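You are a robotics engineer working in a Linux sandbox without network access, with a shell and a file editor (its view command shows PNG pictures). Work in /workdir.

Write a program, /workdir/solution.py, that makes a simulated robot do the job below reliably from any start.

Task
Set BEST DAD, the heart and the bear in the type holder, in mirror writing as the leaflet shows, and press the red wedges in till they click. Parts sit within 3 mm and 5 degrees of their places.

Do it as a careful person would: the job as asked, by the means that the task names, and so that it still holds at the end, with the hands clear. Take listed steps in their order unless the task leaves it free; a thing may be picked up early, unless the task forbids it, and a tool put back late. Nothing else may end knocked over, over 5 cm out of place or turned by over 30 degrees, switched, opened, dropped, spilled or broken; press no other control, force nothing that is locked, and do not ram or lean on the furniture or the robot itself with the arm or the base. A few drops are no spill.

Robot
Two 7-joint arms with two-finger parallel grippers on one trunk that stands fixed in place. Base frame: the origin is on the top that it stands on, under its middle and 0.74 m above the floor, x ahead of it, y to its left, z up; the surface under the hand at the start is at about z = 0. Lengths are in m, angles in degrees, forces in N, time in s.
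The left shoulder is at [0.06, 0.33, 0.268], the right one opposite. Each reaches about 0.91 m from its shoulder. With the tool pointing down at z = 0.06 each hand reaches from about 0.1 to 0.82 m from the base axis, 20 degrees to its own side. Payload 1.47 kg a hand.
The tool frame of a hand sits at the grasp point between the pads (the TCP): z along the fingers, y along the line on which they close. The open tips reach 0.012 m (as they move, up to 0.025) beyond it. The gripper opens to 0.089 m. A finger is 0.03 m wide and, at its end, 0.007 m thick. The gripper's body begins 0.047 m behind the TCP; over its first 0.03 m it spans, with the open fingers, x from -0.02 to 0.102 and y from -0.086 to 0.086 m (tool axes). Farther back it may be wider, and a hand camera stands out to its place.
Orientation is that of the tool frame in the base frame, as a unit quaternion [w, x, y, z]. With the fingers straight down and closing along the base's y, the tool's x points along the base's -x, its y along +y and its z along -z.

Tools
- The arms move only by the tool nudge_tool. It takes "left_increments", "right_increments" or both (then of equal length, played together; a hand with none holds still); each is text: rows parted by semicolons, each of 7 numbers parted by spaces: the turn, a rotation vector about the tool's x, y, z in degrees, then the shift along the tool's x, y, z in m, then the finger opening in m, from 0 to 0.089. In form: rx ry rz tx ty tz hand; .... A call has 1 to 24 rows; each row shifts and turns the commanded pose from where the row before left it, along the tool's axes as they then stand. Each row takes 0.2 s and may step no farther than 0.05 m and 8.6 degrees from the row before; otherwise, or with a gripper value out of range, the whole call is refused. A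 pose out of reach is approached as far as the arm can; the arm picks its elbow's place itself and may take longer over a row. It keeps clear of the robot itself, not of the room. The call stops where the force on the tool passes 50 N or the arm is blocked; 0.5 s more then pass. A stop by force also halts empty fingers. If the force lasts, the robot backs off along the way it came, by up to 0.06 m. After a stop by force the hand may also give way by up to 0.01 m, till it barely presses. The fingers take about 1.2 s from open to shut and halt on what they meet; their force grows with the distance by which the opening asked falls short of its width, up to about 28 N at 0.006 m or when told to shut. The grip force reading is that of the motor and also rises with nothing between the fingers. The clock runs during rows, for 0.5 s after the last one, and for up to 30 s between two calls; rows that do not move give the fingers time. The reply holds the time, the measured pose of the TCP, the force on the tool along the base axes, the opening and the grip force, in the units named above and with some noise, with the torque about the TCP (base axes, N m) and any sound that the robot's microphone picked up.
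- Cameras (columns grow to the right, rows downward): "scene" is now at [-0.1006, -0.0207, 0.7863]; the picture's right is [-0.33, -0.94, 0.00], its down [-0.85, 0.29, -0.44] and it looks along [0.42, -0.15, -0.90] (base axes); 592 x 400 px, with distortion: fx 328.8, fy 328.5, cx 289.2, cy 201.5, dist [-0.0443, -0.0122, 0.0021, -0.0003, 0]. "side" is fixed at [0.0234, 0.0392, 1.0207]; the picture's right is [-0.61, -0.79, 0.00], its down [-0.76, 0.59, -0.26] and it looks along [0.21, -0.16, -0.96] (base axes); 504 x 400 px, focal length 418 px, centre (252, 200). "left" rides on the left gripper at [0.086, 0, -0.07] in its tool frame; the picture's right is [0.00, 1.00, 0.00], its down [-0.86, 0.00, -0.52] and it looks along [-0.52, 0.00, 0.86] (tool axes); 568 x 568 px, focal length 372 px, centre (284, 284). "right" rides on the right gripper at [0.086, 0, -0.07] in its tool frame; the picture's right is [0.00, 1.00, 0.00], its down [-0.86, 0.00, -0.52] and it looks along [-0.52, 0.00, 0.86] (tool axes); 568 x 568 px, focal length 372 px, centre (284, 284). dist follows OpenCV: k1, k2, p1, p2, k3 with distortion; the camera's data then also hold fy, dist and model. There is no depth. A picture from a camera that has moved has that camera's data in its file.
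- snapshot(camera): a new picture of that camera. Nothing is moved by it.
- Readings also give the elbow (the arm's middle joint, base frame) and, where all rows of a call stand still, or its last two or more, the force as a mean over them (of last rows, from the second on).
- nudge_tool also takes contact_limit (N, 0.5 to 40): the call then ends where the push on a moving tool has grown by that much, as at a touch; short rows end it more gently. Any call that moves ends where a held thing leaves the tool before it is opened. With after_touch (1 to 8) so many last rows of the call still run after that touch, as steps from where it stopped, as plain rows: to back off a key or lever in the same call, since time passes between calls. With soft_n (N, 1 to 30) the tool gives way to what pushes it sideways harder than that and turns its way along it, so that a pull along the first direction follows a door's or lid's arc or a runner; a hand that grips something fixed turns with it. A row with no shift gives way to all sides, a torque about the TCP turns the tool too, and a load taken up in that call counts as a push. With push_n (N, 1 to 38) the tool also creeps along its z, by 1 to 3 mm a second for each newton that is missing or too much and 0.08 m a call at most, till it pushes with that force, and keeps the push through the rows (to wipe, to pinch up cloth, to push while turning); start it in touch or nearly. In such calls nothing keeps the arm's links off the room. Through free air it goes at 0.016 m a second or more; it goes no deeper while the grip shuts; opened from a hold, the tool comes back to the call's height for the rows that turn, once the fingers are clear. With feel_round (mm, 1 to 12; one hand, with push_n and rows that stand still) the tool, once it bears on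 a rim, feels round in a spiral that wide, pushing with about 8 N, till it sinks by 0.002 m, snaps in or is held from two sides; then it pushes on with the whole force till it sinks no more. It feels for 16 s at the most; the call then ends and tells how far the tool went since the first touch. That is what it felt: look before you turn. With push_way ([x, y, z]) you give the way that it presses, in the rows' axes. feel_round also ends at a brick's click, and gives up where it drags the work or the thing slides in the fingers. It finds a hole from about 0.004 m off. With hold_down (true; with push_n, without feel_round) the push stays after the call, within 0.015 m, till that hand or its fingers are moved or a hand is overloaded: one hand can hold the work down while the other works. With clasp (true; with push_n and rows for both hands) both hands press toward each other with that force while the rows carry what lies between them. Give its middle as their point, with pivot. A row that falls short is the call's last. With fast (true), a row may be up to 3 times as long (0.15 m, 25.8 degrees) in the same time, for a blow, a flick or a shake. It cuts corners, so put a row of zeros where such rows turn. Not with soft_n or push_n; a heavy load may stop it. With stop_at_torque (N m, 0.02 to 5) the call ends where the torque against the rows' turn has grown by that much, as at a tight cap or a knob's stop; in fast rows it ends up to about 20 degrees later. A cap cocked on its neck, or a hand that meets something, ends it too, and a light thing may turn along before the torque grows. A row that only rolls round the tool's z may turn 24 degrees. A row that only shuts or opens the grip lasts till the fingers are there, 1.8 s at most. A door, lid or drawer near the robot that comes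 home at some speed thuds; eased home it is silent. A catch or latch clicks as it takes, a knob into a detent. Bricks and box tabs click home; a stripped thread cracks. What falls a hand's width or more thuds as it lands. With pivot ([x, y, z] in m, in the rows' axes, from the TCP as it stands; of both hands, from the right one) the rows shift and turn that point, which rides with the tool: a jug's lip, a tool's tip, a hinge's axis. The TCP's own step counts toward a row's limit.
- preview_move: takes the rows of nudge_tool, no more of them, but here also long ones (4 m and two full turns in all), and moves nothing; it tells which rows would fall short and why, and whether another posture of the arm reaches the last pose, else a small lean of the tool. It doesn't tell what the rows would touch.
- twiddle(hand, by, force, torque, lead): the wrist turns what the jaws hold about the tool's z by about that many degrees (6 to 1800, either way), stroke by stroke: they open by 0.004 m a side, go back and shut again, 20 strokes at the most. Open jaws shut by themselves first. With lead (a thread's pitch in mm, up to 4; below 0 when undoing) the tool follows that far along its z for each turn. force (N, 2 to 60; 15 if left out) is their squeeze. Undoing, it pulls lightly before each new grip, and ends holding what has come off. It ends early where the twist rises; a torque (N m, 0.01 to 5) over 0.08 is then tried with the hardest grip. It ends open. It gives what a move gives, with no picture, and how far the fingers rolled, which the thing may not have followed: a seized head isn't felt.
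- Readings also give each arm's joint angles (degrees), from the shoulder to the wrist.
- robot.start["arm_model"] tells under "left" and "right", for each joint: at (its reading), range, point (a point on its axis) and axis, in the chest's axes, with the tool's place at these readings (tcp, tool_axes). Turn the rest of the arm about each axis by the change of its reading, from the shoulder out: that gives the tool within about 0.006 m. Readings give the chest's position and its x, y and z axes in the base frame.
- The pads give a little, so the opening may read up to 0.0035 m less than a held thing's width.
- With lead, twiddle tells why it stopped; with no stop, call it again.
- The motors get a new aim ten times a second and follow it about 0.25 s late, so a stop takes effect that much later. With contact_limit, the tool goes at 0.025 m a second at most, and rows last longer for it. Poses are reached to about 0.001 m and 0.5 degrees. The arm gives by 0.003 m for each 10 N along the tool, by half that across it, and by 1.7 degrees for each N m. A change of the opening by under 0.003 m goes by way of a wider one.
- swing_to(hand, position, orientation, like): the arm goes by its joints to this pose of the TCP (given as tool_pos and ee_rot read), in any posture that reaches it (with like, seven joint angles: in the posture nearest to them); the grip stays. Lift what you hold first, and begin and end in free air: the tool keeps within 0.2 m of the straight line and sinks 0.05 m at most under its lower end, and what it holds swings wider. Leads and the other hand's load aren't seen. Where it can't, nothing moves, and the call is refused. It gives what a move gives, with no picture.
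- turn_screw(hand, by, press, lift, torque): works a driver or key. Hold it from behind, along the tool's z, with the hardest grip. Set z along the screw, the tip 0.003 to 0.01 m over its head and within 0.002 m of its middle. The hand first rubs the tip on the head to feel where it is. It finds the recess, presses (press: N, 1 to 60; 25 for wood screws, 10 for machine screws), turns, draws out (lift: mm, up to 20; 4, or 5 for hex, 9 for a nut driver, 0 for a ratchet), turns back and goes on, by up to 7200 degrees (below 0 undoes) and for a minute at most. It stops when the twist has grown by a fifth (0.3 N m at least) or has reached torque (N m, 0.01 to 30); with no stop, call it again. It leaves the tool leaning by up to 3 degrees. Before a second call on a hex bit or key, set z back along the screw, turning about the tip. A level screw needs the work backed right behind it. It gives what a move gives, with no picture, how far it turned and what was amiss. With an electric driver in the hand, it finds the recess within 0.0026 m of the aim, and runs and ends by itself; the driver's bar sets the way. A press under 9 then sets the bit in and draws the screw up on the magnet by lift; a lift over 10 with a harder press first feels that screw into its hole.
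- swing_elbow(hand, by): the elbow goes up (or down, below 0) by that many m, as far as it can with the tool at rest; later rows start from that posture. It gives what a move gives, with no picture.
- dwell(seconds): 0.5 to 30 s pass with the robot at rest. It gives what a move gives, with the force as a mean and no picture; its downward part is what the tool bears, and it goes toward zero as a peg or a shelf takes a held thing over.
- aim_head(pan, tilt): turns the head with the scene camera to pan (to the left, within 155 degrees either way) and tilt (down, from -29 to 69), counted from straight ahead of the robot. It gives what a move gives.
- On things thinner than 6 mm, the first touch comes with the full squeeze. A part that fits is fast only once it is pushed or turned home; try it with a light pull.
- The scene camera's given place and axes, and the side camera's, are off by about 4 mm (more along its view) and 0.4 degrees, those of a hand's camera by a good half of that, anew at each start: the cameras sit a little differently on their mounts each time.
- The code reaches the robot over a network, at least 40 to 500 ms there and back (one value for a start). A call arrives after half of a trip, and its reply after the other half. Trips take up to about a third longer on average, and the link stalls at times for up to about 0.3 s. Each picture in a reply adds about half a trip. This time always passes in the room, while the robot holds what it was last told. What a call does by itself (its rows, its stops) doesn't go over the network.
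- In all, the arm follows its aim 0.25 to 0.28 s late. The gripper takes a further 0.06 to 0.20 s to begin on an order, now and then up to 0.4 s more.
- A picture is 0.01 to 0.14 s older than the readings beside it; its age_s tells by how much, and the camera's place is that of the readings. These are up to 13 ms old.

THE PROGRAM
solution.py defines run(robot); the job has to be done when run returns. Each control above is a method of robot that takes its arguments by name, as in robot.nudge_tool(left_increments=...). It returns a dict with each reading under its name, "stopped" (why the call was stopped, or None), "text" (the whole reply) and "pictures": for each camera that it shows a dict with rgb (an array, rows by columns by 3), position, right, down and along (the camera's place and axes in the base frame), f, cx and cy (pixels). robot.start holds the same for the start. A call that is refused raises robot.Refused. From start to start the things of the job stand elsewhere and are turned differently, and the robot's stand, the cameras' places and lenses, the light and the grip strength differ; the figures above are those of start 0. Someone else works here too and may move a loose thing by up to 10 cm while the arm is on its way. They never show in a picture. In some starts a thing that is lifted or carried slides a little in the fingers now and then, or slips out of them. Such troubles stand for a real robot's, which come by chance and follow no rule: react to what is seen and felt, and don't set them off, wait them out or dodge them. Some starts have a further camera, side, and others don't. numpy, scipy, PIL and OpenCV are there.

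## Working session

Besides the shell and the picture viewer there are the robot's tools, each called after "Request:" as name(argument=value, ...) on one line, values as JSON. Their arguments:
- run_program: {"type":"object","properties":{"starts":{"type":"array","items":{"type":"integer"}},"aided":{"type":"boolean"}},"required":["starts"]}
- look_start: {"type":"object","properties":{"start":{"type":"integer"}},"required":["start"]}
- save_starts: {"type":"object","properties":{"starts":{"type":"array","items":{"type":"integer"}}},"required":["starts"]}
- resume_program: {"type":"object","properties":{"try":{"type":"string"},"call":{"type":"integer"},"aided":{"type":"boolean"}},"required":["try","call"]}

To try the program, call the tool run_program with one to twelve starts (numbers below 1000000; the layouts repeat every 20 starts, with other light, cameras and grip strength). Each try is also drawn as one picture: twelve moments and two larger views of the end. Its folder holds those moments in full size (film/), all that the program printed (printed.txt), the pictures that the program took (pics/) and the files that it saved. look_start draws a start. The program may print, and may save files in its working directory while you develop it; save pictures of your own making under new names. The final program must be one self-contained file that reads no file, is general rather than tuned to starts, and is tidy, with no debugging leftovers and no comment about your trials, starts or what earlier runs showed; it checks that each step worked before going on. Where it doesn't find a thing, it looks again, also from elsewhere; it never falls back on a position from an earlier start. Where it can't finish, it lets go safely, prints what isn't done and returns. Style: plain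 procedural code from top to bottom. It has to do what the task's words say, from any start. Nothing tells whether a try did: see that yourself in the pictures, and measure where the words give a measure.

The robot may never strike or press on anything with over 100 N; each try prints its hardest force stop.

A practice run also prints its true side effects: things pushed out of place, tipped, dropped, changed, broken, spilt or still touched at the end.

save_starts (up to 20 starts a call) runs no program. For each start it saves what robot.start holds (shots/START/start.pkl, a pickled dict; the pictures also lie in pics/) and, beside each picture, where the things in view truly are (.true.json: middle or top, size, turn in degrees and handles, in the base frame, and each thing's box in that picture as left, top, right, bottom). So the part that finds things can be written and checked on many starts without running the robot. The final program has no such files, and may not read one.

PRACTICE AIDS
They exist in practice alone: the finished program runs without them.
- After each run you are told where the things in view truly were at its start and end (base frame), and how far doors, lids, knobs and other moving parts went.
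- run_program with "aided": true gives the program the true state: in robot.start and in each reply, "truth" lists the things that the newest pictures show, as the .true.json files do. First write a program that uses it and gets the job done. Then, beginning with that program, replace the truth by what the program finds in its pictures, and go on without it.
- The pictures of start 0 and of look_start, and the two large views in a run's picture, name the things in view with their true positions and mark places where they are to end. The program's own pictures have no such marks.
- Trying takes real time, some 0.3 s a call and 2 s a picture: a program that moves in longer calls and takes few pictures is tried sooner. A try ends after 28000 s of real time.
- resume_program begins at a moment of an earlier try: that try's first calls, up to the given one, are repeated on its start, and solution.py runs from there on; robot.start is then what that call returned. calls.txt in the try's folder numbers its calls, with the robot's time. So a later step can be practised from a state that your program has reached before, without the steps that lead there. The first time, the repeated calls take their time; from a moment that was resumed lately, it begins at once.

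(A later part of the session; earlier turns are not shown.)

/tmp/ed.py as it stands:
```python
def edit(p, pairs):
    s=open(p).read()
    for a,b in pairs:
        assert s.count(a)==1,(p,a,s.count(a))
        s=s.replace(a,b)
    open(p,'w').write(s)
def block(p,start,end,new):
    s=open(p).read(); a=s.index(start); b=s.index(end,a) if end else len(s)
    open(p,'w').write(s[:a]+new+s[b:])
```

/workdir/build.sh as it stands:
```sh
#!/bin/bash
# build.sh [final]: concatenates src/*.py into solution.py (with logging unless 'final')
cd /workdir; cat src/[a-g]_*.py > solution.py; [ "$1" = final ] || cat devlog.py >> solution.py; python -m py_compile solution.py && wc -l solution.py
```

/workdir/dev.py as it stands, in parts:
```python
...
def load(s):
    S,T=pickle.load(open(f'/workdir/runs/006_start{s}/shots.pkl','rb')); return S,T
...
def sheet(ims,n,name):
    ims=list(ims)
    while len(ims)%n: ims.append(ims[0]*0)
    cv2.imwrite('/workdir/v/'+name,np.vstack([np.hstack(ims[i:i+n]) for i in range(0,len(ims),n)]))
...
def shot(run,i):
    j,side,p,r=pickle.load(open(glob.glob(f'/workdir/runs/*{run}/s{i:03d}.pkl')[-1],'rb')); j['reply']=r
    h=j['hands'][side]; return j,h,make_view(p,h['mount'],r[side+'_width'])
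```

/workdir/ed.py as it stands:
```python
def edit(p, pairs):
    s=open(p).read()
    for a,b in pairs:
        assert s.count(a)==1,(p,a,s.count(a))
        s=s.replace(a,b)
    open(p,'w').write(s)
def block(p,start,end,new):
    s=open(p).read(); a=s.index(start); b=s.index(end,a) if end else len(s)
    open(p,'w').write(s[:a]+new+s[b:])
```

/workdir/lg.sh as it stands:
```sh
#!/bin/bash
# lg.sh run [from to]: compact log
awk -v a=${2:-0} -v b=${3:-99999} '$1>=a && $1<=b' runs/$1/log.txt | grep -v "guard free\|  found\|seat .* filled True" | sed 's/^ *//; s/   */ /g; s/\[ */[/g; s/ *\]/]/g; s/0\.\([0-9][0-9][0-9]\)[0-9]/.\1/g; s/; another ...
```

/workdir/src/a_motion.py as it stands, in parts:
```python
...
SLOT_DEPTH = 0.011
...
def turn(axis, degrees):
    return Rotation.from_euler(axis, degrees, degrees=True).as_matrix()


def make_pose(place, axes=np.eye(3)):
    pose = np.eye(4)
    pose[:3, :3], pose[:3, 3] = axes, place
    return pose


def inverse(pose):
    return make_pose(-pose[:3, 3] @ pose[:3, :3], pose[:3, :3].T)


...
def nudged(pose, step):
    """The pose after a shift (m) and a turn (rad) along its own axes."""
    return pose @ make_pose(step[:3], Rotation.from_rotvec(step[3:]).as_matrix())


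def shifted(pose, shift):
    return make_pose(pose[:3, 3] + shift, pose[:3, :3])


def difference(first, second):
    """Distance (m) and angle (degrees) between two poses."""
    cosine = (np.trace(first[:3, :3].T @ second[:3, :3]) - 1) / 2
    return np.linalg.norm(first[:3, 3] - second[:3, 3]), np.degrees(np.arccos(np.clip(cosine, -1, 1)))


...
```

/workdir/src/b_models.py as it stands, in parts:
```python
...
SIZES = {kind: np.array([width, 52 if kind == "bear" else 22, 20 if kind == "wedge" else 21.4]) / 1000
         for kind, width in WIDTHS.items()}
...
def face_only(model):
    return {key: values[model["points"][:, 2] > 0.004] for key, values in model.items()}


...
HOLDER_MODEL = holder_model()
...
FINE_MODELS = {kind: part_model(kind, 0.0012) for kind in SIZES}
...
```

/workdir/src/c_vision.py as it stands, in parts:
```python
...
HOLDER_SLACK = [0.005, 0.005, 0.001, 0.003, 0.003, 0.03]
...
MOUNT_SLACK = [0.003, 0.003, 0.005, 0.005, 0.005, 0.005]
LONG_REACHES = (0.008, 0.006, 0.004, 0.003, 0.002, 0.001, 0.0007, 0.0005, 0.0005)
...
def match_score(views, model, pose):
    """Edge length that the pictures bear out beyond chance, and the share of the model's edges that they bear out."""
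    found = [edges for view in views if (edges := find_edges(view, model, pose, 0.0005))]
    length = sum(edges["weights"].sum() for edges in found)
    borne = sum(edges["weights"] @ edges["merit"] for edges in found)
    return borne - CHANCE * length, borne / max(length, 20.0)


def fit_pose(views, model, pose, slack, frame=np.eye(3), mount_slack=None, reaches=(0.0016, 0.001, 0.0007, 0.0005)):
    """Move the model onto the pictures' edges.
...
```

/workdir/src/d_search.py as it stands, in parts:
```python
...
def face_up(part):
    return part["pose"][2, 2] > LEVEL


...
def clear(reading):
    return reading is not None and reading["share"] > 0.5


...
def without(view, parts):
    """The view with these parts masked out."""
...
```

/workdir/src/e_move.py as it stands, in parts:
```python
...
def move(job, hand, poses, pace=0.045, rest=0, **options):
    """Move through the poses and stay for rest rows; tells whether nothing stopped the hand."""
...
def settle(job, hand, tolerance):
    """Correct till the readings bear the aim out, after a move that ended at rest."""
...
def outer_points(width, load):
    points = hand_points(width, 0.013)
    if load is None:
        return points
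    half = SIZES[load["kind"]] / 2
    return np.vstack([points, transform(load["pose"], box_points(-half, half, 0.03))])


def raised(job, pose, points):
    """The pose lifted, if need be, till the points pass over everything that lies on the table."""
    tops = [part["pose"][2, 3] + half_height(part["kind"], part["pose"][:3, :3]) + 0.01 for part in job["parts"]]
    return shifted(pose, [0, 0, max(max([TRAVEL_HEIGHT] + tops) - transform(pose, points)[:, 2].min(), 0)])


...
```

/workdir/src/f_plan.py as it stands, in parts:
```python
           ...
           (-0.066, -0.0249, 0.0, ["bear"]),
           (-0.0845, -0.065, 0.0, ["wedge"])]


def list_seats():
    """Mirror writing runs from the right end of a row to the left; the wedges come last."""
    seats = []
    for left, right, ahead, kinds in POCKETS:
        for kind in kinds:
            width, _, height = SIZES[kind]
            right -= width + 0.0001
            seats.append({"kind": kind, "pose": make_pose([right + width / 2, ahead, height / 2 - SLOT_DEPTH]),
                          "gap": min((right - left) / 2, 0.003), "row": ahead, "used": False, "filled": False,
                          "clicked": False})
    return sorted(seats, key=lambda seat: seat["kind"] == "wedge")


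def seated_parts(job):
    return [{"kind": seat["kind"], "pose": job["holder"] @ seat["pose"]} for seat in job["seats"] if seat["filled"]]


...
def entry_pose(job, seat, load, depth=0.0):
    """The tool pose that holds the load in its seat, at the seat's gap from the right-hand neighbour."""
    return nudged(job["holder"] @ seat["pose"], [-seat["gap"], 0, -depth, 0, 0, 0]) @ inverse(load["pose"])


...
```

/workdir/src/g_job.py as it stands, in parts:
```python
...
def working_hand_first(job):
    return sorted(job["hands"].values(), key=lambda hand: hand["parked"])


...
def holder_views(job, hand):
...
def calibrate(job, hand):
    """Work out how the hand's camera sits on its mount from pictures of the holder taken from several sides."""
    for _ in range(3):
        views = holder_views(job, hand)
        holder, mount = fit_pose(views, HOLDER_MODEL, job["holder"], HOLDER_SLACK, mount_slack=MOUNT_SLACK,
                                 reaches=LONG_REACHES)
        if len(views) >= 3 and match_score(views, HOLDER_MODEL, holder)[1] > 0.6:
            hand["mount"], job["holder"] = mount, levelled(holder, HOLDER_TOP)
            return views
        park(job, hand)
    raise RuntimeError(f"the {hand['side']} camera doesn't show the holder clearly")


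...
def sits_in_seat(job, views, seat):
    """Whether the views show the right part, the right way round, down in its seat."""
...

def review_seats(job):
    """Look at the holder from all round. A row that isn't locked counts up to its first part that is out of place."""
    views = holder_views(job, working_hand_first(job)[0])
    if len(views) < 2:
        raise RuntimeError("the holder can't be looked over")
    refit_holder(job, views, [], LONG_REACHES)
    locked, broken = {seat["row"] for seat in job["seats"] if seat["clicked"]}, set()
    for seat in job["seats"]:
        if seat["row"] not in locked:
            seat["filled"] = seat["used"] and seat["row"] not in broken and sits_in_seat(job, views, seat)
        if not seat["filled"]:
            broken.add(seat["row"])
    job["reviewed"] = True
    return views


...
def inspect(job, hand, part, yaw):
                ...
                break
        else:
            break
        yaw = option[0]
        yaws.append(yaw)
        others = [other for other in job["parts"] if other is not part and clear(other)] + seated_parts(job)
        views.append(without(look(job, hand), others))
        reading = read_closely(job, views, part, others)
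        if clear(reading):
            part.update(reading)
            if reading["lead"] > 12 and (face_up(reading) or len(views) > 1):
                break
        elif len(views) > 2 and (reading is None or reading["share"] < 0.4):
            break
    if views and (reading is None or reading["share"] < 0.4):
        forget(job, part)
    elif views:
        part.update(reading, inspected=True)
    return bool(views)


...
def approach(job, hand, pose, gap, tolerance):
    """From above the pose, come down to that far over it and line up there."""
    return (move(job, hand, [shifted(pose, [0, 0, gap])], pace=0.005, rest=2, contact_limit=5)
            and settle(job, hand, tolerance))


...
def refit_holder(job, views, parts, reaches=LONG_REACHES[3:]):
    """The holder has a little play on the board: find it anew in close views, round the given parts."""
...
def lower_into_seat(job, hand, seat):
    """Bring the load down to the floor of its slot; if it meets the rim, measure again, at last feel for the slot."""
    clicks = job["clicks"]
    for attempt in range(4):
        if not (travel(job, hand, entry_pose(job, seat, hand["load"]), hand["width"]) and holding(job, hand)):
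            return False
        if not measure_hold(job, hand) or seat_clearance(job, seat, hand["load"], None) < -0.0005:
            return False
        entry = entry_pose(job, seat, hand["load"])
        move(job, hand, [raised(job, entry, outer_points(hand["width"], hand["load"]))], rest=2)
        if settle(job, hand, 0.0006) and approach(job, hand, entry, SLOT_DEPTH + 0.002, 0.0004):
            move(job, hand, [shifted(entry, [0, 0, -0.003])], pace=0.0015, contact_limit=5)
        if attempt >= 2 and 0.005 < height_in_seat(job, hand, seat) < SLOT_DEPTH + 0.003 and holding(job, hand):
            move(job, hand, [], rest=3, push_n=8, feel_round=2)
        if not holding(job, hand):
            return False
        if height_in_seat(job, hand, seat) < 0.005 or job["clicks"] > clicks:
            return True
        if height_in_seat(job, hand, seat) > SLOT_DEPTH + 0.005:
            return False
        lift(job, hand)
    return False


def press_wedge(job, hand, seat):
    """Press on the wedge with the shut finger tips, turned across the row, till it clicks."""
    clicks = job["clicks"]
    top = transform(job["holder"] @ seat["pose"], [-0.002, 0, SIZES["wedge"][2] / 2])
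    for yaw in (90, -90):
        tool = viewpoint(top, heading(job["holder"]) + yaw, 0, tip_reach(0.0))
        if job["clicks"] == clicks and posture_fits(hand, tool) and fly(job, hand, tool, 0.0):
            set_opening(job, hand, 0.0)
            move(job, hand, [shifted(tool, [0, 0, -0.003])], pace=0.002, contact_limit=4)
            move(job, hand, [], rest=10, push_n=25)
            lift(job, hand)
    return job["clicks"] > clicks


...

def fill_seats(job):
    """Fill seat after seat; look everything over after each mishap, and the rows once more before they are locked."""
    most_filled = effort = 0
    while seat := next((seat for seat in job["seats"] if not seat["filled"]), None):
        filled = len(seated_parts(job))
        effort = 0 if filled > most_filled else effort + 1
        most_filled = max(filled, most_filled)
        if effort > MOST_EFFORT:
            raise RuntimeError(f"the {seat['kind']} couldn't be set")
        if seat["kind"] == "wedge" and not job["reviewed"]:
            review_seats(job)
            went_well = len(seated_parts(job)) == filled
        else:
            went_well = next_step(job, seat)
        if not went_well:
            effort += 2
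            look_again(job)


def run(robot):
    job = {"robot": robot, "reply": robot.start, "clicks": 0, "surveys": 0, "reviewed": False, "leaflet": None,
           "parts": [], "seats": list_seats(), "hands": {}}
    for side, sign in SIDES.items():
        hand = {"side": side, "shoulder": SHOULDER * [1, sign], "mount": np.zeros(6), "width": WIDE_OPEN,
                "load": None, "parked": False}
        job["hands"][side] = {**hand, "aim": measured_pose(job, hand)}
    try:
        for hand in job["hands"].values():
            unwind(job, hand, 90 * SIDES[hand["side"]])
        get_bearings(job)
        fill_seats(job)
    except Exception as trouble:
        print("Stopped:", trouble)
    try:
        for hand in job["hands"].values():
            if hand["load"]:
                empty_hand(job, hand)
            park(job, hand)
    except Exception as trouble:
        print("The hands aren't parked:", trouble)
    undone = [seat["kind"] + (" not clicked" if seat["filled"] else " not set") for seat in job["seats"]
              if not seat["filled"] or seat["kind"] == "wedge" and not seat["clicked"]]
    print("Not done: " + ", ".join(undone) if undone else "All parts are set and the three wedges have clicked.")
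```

```bash
cd /workdir && cat > /tmp/v6.py <<'E'
exec(open('/tmp/v3.py').read().split("if __name__")[0])
G=pickle.load(open('/tmp/G.pkl','rb'))
def anchor(job,view):
    seen,_=fit_pose([without(view,seated_parts(job))],HOLDER_MODEL,job['holder'],[0.001,0.001,0.001,0.002,0.002,0.004],reaches=LONG_REACHES[4:])
    view['camera']=job['holder']@inverse(seen)@view['camera']
def test(job,views,kind,pose):
    model=face_only(FINE_MODELS[kind]); goal=nudged(job['holder']@pose,[-0.0005,0,0,0,0,0])
    p,_=fit_pose(views,model,goal,[0.001,0.001,0.00005,0.002,0.002,0.02],reaches=LONG_REACHES[4:])
    d,a=difference(p,goal); return match_score(views,model,p)[1],d*1000,a
out=[]
for run,gs in G.items():
    if run=='022_start76': continue
    for g in gs:
        S=[shot(run,i) for i in g]; job=S[-1][0]; views=[s[2] for s in S]
        refit_holder(job,views,[],LONG_REACHES)
        before=[test(job,views,s['kind'],s['pose']) for s in job['seats']]
        for v in views: anchor(job,v)
        for i,s in enumerate(job['seats']):
            r=test(job,views,s['kind'],s['pose']); neg={}
            if r[0]>.45:
                if s['kind']!='wedge': neg['turned']=test(job,views,s['kind'],s['pose']@make_pose([0,0,0],turn('z',180)))
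                for z in (2,3,5): neg['high%d'%z]=test(job,views,s['kind'],shifted(s['pose'],[0,0,-z/1000]))
                if s['kind'] not in('wedge','bear'):
                    for k in SIZES:
                        if k not in('wedge','bear',s['kind']): neg[k]=test(job,views,k,s['pose'])
            out.append((run,g[-1],i,s['kind'],s['used'],s['filled'],before[i],r,neg))
pickle.dump(out,open('/tmp/sits.pkl','wb'))
E
time python /tmp/v6.py; cat > /tmp/v7.py <<'E'
import pickle,numpy as np
O=pickle.load(open('/tmp/sits.pkl','rb'))
for k in ('B','E','S','T','D','A','heart','bear','wedge'):
    P=[o for o in O if o[3]==k and o[5]]
    print(k,len(P),'before',np.round(sorted(o[6][0] for o in P)[:6],2),'after',np.round(sorted(o[7][0] for o in P)[:6],2),'maxd %.1f'%max(o[7][1] for o in P if o[7][0]>.45),'maxa %.1f'%max(o[7][2] for o in P if o[7][0]>.45))
    print('    empty',np.round(sorted(o[7][0] for o in O if o[3]==k and not o[4])[-3:],2),{n:round(float(max(o[8][n][0] for o in P if n in o[8] and (o[8][n][1]<1.6 or 1))),2) for n in max(P,key=lambda o:len(o[8]))[8]})
print([(o[0][9:],o[1],o[3],round(float(o[7][0]),2)) for o in O if o[5] and o[7][0]<.52])
E
python /tmp/v7.py
```

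```text
B 58 before [0.37 0.39 0.4  0.41 0.43 0.43] after [0.53 0.56 0.56 0.56 0.56 0.57] maxd 1.3 maxa 0.9
    empty [] {'turned': 0.47, 'high2': 0.4, 'high3': 0.37, 'high5': 0.33, 'E': 0.42, 'S': 0.45, 'T': 0.47, 'D': 0.58, 'A': 0.41, 'heart': 0.42}
E 52 before [0.38 0.43 0.46 0.47 0.47 0.47] after [0.56 0.58 0.59 0.59 0.59 0.6 ] maxd 1.2 maxa 1.0
    empty [0.21 0.21 0.21] {'turned': 0.46, 'high2': 0.4, 'high3': 0.38, 'high5': 0.37, 'B': 0.53, 'S': 0.46, 'T': 0.51, 'D': 0.52, 'A': 0.36, 'heart': 0.37}
S 47 before [0.46 0.48 0.48 0.49 0.49 0.51] after [0.57 0.57 0.57 0.59 0.59 0.6 ] maxd 0.9 maxa 1.4
    empty [0.23 0.23 0.24] {'turned': 0.57, 'high2': 0.46, 'high3': 0.38, 'high5': 0.33, 'B': 0.4, 'E': 0.45, 'T': 0.42, 'D': 0.42, 'A': 0.35, 'heart': 0.4}
T 43 before [0.46 0.52 0.53 0.53 0.54 0.54] after [0.6  0.62 0.62 0.62 0.63 0.64] maxd 1.1 maxa 1.1
    empty [0.24 0.25 0.27] {'turned': 0.62, 'high2': 0.47, 'high3': 0.43, 'high5': 0.4, 'B': 0.43, 'E': 0.44, 'S': 0.37, 'D': 0.44, 'A': 0.35, 'heart': 0.45}
D 90 before [0.4  0.41 0.41 0.42 0.44 0.45] after [0.58 0.59 0.6  0.6  0.61 0.61] maxd 1.3 maxa 1.5
    empty [0.2  0.22 0.68] {'turned': 0.46, 'high2': 0.45, 'high3': 0.43, 'high5': 0.39, 'B': 0.57, 'E': 0.5, 'S': 0.43, 'T': 0.46, 'A': 0.43, 'heart': 0.5}
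A 45 before [0.43 0.46 0.47 0.47 0.47 0.47] after [0.55 0.55 0.56 0.57 0.58 0.58] maxd 1.0 maxa 1.5
    empty [0.19 0.24 0.25] {'turned': 0.39, 'high2': 0.42, 'high3': 0.38, 'high5': 0.35, 'B': 0.36, 'E': 0.36, 'S': 0.3, 'T': 0.39, 'D': 0.38, 'heart': 0.46}
heart 40 before [0.49 0.52 0.53 0.55 0.56 0.56] after [0.63 0.64 0.65 0.66 0.66 0.67] maxd 1.3 maxa 0.8
    empty [0.25 0.27 0.28] {'turned': 0.49, 'high2': 0.5, 'high3': 0.45, 'high5': 0.38, 'B': 0.31, 'E': 0.29, 'S': 0.29, 'T': 0.32, 'D': 0.36, 'A': 0.36}
bear 35 before [0.42 0.47 0.5  0.53 0.53 0.54] after [0.58 0.61 0.61 0.62 0.62 0.63] maxd 0.5 maxa 0.3
    empty [0.17 0.22 0.64] {'turned': 0.42, 'high2': 0.43, 'high3': 0.38, 'high5': 0.3}
wedge 10 before [0.4  0.41 0.42 0.44 0.45 0.48] after [0.47 0.48 0.51 0.52 0.52 0.53] maxd 0.7 maxa 0.8
    empty [0.32 0.33 0.33] {'high2': 0.48, 'high3': 0.48, 'high5': 0.42}
[('102', 68, 'wedge', 0.51), ('102', 79, 'wedge', 0.47), ('102', 92, 'wedge', 0.48), ('102', 92, 'wedge', 0.52)]
real	2m22.801s
user	2m22.131s
sys	0m0.483s
```

```bash
cd /workdir && ./lg.sh 023_start102 1170 1230 | cut -c1-170; echo; ./lg.sh 023_start80 895 925 | cut -c1-170; ./lg.sh 023_start80 960 1020 | cut -c1-170;  echo; ./lg.sh 023_start82 1320 1350 | cut -c1-170; echo; ./lg.sh 023_start84 0 130 | grep found; ./lg.sh 023_start84 637 760 | cut -c1-170
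```

```text
1178.4 settle True [1. 0.2] -> 1.2 calls 3
1187.7 settle True [2.3 0.2] -> 0.6 calls 3
1191.7 pick True (.376 -.379 .037 | -104 0 -0) open 0.034 w .021 in hand [8.5 -0. 28.3]
1199.3 hold True pic 64 [-1.1 -0.3 0.][-0. 0. 0.] free [-0.7 -0.3 0.5][-0.2 1.5 0.] holder [-0.5 1.] -90.26 sh [0.61 0.64 0.85]
1206.8 settle True [1.6 0.2] -> 1.0 calls 3
1208.7 guard STOP off [-0.6 -1.2 9.5] F [-0.8, -0.1, 0.5] w .021 
1208.7 lowered False height 22.5
1208.7 # empty_hand
1218.0 settle True [3.5 0.1] -> 2.3 calls 3
1223.3 guard STOP off [-1.2 -1.7 5.3] F [0.1, -0.1, 1.6] w .021 
1226.4 put_down (.317 .083 .047 | 90 0 -0) wedge +z0 (.316 .074 .018) yaw -90.3 sc 0 sh 0.00 lead 0
1226.4 seat wedge filled False clicked False
1226.4 advance -> False
1226.4 # look_again

912.4 read pic 52 1 wedge +z0 (.395 -.349 .010) yaw 44.3 sc 65 sh 0.55 lead 14
921.7 guard STOP off [0.4 -0.2 15.3] F [-0.1, 0.4, 1.6] w 0.034 
923.1 pick False (.402 -.343 .038 | -136 0 -0) open 0.034 w 0.034 in hand [-8.5 0. 28.3]
923.1 advance -> False
923.1 # look_again
993.4 advance wedge right wedge +z0 (.389 -.342 .018) yaw 43.3 sc 117 sh 0.52 lead 45

1321.2 advance D left D +z0 (.153 -.132 .011) yaw 41.5 sc 228 sh 0.74 lead 34
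1325.8 read pic 94 1 D +z0 (.153 -.134 .011) yaw 40.9 sc 79 sh 0.65 lead 25
1348.6 pick False (.153 -.134 .038 | -139 0 0) open 0.034 w 0.034 in hand [-0. 0. 27.6]
1348.6 advance -> False
1348.6 # look_again

637.2 # look_again
658.7 review 4 BESTDA...... [.319 0.]
696.5 advance D left D +z0 (.041 -.175 .010) yaw 102.7 sc 198 sh 0.66 lead 42
735.3 read pic 67 1 D +z0 (.042 -.176 .010) yaw 101.7 sc 60 sh 0.54 lead 8
742.2 no travel left (.210 -.039 .160 | 150 0 -0) (.002 -.153 .075 | 150 35 -0)
751.0 read pic 68 2 D +z0 (.042 -.176 .010) yaw 102.2 sc 130 sh 0.59 lead 42
751.0 advance -> None
751.0 advance D right D +z0 (.042 -.176 .010) yaw 102.2 sc 130 sh 0.59 lead 42
751.0 no travel left (.065 -.136 .075 | 60 35 -0) (.290 .560 .290 | -166 0 -0)
751.0 # unwind
```

```bash
cd /workdir && grep -n "^1208.7\|^1223.3\|^1206" runs/023_start102/log.txt | cut -c1-250; awk '$2>1195 && $2<1212' runs/023_start102/calls.txt; echo; awk '$2>1324 && $2<1350' runs/023_start82/calls.txt; grep -n "^13[234].\.." runs/023_start82/log.txt | cut -c1-200; grep found runs/023_start84/log.txt | head -13 | cut -c1-90; ./lg.sh 023_start102 1230 1300 | cut -c1-120; cat > /tmp/v8.py <<'E'
exec(open('/workdir/dev.py').read())
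ims=[]
for run,i in (('023_start102',64),('023_start80',52)):
    j,h,v=shot(run,i); ims.append(v['rgb'][...,::-1].copy())
sheet(ims,2,'a.png')
E
python /tmp/v8.py
```

```text
178:1206.8      settle True [1.6 0.2] -> 1.0 calls 3
179:1208.7      guard STOP off [-0.6 -1.2  9.5] F [-0.8, -0.1, 0.5] w 0.0218 
180:1208.7   lowered False height 22.5
181:1208.7 # empty_hand
183:1223.3      guard STOP off [-1.2 -1.7  5.3] F [0.1, -0.1, 1.6] w 0.0218 
683 1197.5 s nudge_tool
684 1199.3 s nudge_tool
685 1199.5 s snapshot
686 1201.5 s nudge_tool
687 1203.3 s nudge_tool
688 1205.1 s nudge_tool
689 1206.8 s nudge_tool
690 1208.7 s nudge_tool
691 1210.0 s nudge_tool
692 1210.4 s preview_move

695 1325.8 s nudge_tool
696 1326.1 s snapshot
697 1327.2 s preview_move
698 1329.8 s nudge_tool
699 1331.2 s swing_to
700 1332.5 s dwell
701 1332.8 s preview_move
702 1335.5 s nudge_tool
703 1335.8 s preview_move
704 1337.6 s nudge_tool
705 1339.5 s nudge_tool
706 1340.7 s nudge_tool
707 1343.7 s nudge_tool
708 1345.3 s nudge_tool
709 1347.0 s nudge_tool
710 1348.6 s nudge_tool
711 1348.9 s preview_move
202:1321.2 seat T filled True clicked False
203:1321.2  advance D left D +z0 (0.1539 -0.1327 0.0116) yaw 41.5 sc 228 sh 0.74 lead 34
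204:1325.8    read pic 94 1 D +z0 (0.1539 -0.1343 0.0113) yaw 40.9 sc 79 sh 0.65 lead 25
205:1348.6   pick False (0.1539 -0.1344 0.0389 | -139 0 0) open 0.034  w 0.034 in hand [-0.   0.  27.6]
206:1348.6  advance -> False
207:1348.6 # look_again
  97.1   found bear +z0 (0.1597 -0.0236 0.0112) yaw 23.3 sc 244 sh 0.69 lead 106
  97.1   found B +z0 (0.1132 -0.1226 0.0113) yaw -28.1 sc 205 sh 0.68 lead 47
  97.1   found D +z0 (0.0426 -0.1750 0.0113) yaw 103.0 sc 195 sh 0.65 lead 44
  97.1   found D +z0 (0.2692 0.2174 0.0202) yaw -39.3 sc 184 sh 0.65 lead 42
  97.1   found T +z0 (0.1635 -0.0867 0.0117) yaw 45.5 sc 172 sh 0.66 lead 35
  97.1   found E +z0 (0.2163 0.0923 0.0196) yaw -126.3 sc 162 sh 0.64 lead 81
  97.1   found S +z0 (0.3760 -0.2550 0.0110) yaw 99.8 sc 158 sh 0.64 lead 28
  97.1   found A +z0 (0.1667 0.1663 0.0111) yaw 123.1 sc 147 sh 0.60 lead 83
  97.1   found heart +z0 (0.2346 -0.3038 0.0105) yaw 30.7 sc 129 sh 0.65 lead 51
  97.1   found wedge +z0 (0.1580 0.1082 0.0096) yaw 9.6 sc 129 sh 0.54 lead 67
  97.1   found wedge +z0 (0.2524 -0.1825 0.0191) yaw 2.9 sc 118 sh 0.53 lead 65
  97.1   found wedge +z5 (0.2201 -0.0486 0.0186) yaw 145.2 sc 92 sh 0.50 lead 60
 278.6   found bear +z0 (0.1601 -0.0236 0.0115) yaw 23.2 sc 235 sh 0.68 lead 80
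1254.5 sits bear False pic 68 [0.1 -0.4 0.2][-0. -0.1 0.1] 0.42
1254.5 review 4 BESTDADh.ww. [.319 -.100]
1297.6 clear_away left bear -z0 (.319 -.054 .026) yaw 90.0 sc 121 sh 0.66 lead 24
```

View /workdir/v/a.png

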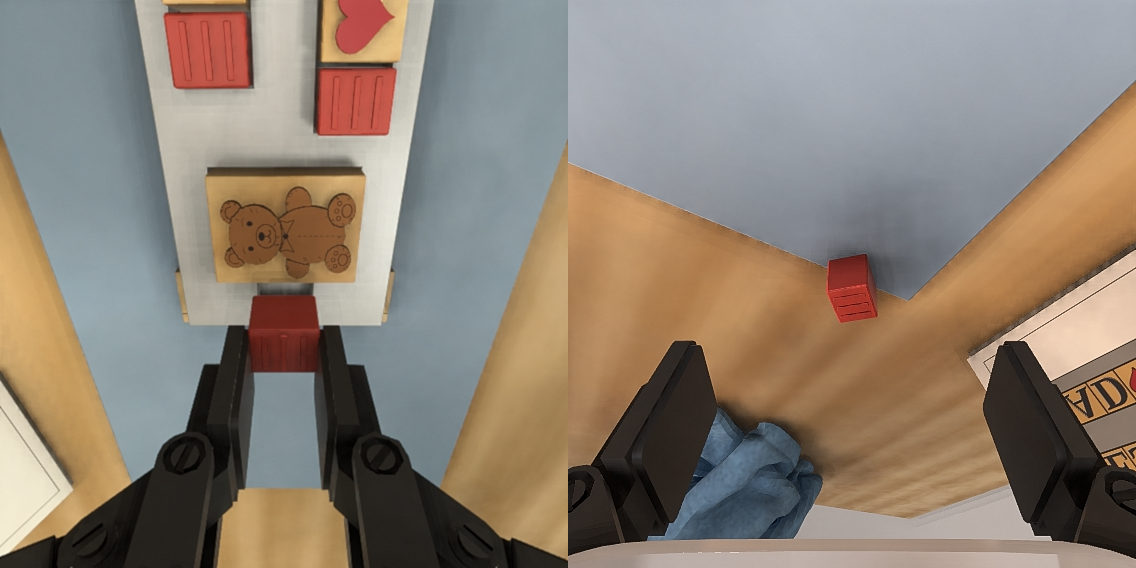

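```bash
cd /workdir && python - <<'E'
from ed import *
edit('src/g_job.py',[
('''        views = holder_views(job, hand)
        holder, mount = fit_pose(views, HOLDER_MODEL, job["holder"], HOLDER_SLACK, mount_slack=MOUNT_SLACK,
                                 reaches=LONG_REACHES)
''','''        views, slack = holder_views(job, hand), [0.005, 0.005, 0.00005, 0.002, 0.002, 0.03]
        holder, mount = fit_pose(views, HOLDER_MODEL, job["holder"], slack, mount_slack=MOUNT_SLACK,
                                 reaches=LONG_REACHES)
'''),
('''def review_seats(job):
    """Look at the holder from all round. A row that isn't locked counts up to its first part that is out of place."""
    views = holder_views(job, working_hand_first(job)[0])
    if len(views) < 2:
        raise RuntimeError("the holder can't be looked over")
    refit_holder(job, views, [], LONG_REACHES)
    locked''','''def look_over_holder(job):
    """Views of the holder from all round, each corrected by the little that makes them agree on where it stands."""
    views = holder_views(job, working_hand_first(job)[0])
    if len(views) < 2:
        raise RuntimeError("the holder can't be looked over")
    refit_holder(job, views, [], LONG_REACHES)
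    for view in views:
        seen, _ = fit_pose([without(view, seated_parts(job))], HOLDER_MODEL, job["holder"],
                           [0.001, 0.001, 0.001, 0.002, 0.002, 0.004], reaches=LONG_REACHES[4:])
        view["camera"] = job["holder"] @ inverse(seen) @ view["camera"]
    return views


def review_seats(job):
    """Check the seats anew. A row that isn't locked counts up to its first part that is out of place."""
    views = look_over_holder(job)
    locked'''),
('''        if clear(reading):
            part.update(reading)
            if reading["lead"] > 12 and (face_up(reading) or len(views) > 1):
                break
''','''        if clear(reading):
            confirmed = face_up(reading) and difference(reading["pose"], part["pose"])[0] < 0.004
            part.update(reading)
            if reading["lead"] > 12 and (confirmed or len(views) > 1):
                break
'''),
('''        entry = entry_pose(job, seat, hand["load"])
        move(job, hand, [raised(job, entry, outer_points(hand["width"], hand["load"]))], rest=2)
        if settle(job, hand, 0.0006) and approach(job, hand, entry, SLOT_DEPTH + 0.002, 0.0004):
''','''        entry = entry_pose(job, seat, hand["load"])
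        beside = shifted(entry, job["holder"][:3, 0] * (seat["gap"] - WIDEST_GAP))
        move(job, hand, [raised(job, beside, outer_points(hand["width"], hand["load"]))], rest=2)
        if (settle(job, hand, 0.001) and approach(job, hand, beside, SLOT_DEPTH + 0.002, 0.001)
                and approach(job, hand, entry, SLOT_DEPTH + 0.002, 0.0004)):
'''),
('''    """Bring the load down to the floor of its slot; if it meets the rim, measure again, at last feel for the slot."""
''','''    """Bring the load down well clear of its neighbour, then over its slot and down to the floor.

    Where it meets the rim, measure again, and at last feel for the slot.
    """
'''),
('''            move(job, hand, [], rest=10, push_n=25)
''','''            if job["clicks"] == clicks:
                move(job, hand, [], rest=10, push_n=25)
'''),
('''def run(robot):
''','''def check_result(job):
    views = look_over_holder(job)
    for seat in job["seats"]:
        seat["filled"] = sits_in_seat(job, views, seat)


def run(robot):
'''),
('''        fill_seats(job)
    except''','''        fill_seats(job)
        check_result(job)
    except'''),
])
edit('src/f_plan.py',[('''"gap": min((right - left) / 2, 0.003), "row": ahead, "used": False, "filled": False,
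                          "clicked": False})''','''"gap": min((right - left) / 2, WIDEST_GAP), "row": ahead, "used": False,
                          "filled": False, "clicked": False})'''),
('''           (-0.0845, -0.065, 0.0, ["wedge"])]
''','''           (-0.0845, -0.065, 0.0, ["wedge"])]
WIDEST_GAP = 0.003  # between a part and its right-hand neighbour while it is lowered
''')])
E
awk 'length > 120 {print FILENAME": "FNR": "length}' src/*.py; python - <<'E'
exec(open('/workdir/dev.py').read())
for s in list_seats(): print(s['kind'],np.round(s['pose'][:3,3]*1000,1),round(s['gap']*1000,2))
E
grep -h "read pic [0-9]* 1 " -B1 runs/023_*/log.txt | grep -A1 advance | head -0
```

```text
B [75.9 21.  -0.3] 3.0
E [58.8 21.  -0.3] 3.0
S [43.2 21.  -0.3] 3.0
T [27.1 21.  -0.3] 3.0
D [ 75.4 -21.   -0.3] 3.0
A [ 55.3 -21.   -0.3] 3.0
D [ 35.2 -21.   -0.3] 3.0
heart [ 15.6 -21.   -0.3] 3.0
bear [-45.    0.   -0.3] 0.5
wedge [ 9.5 21.  -1. ] 0.75
wedge [ -3.5 -21.   -1. ] 0.75
wedge [-74.1   0.   -1. ] 0.7
```

```bash
cd /workdir && ./build.sh
```

```text
1773 solution.py
```

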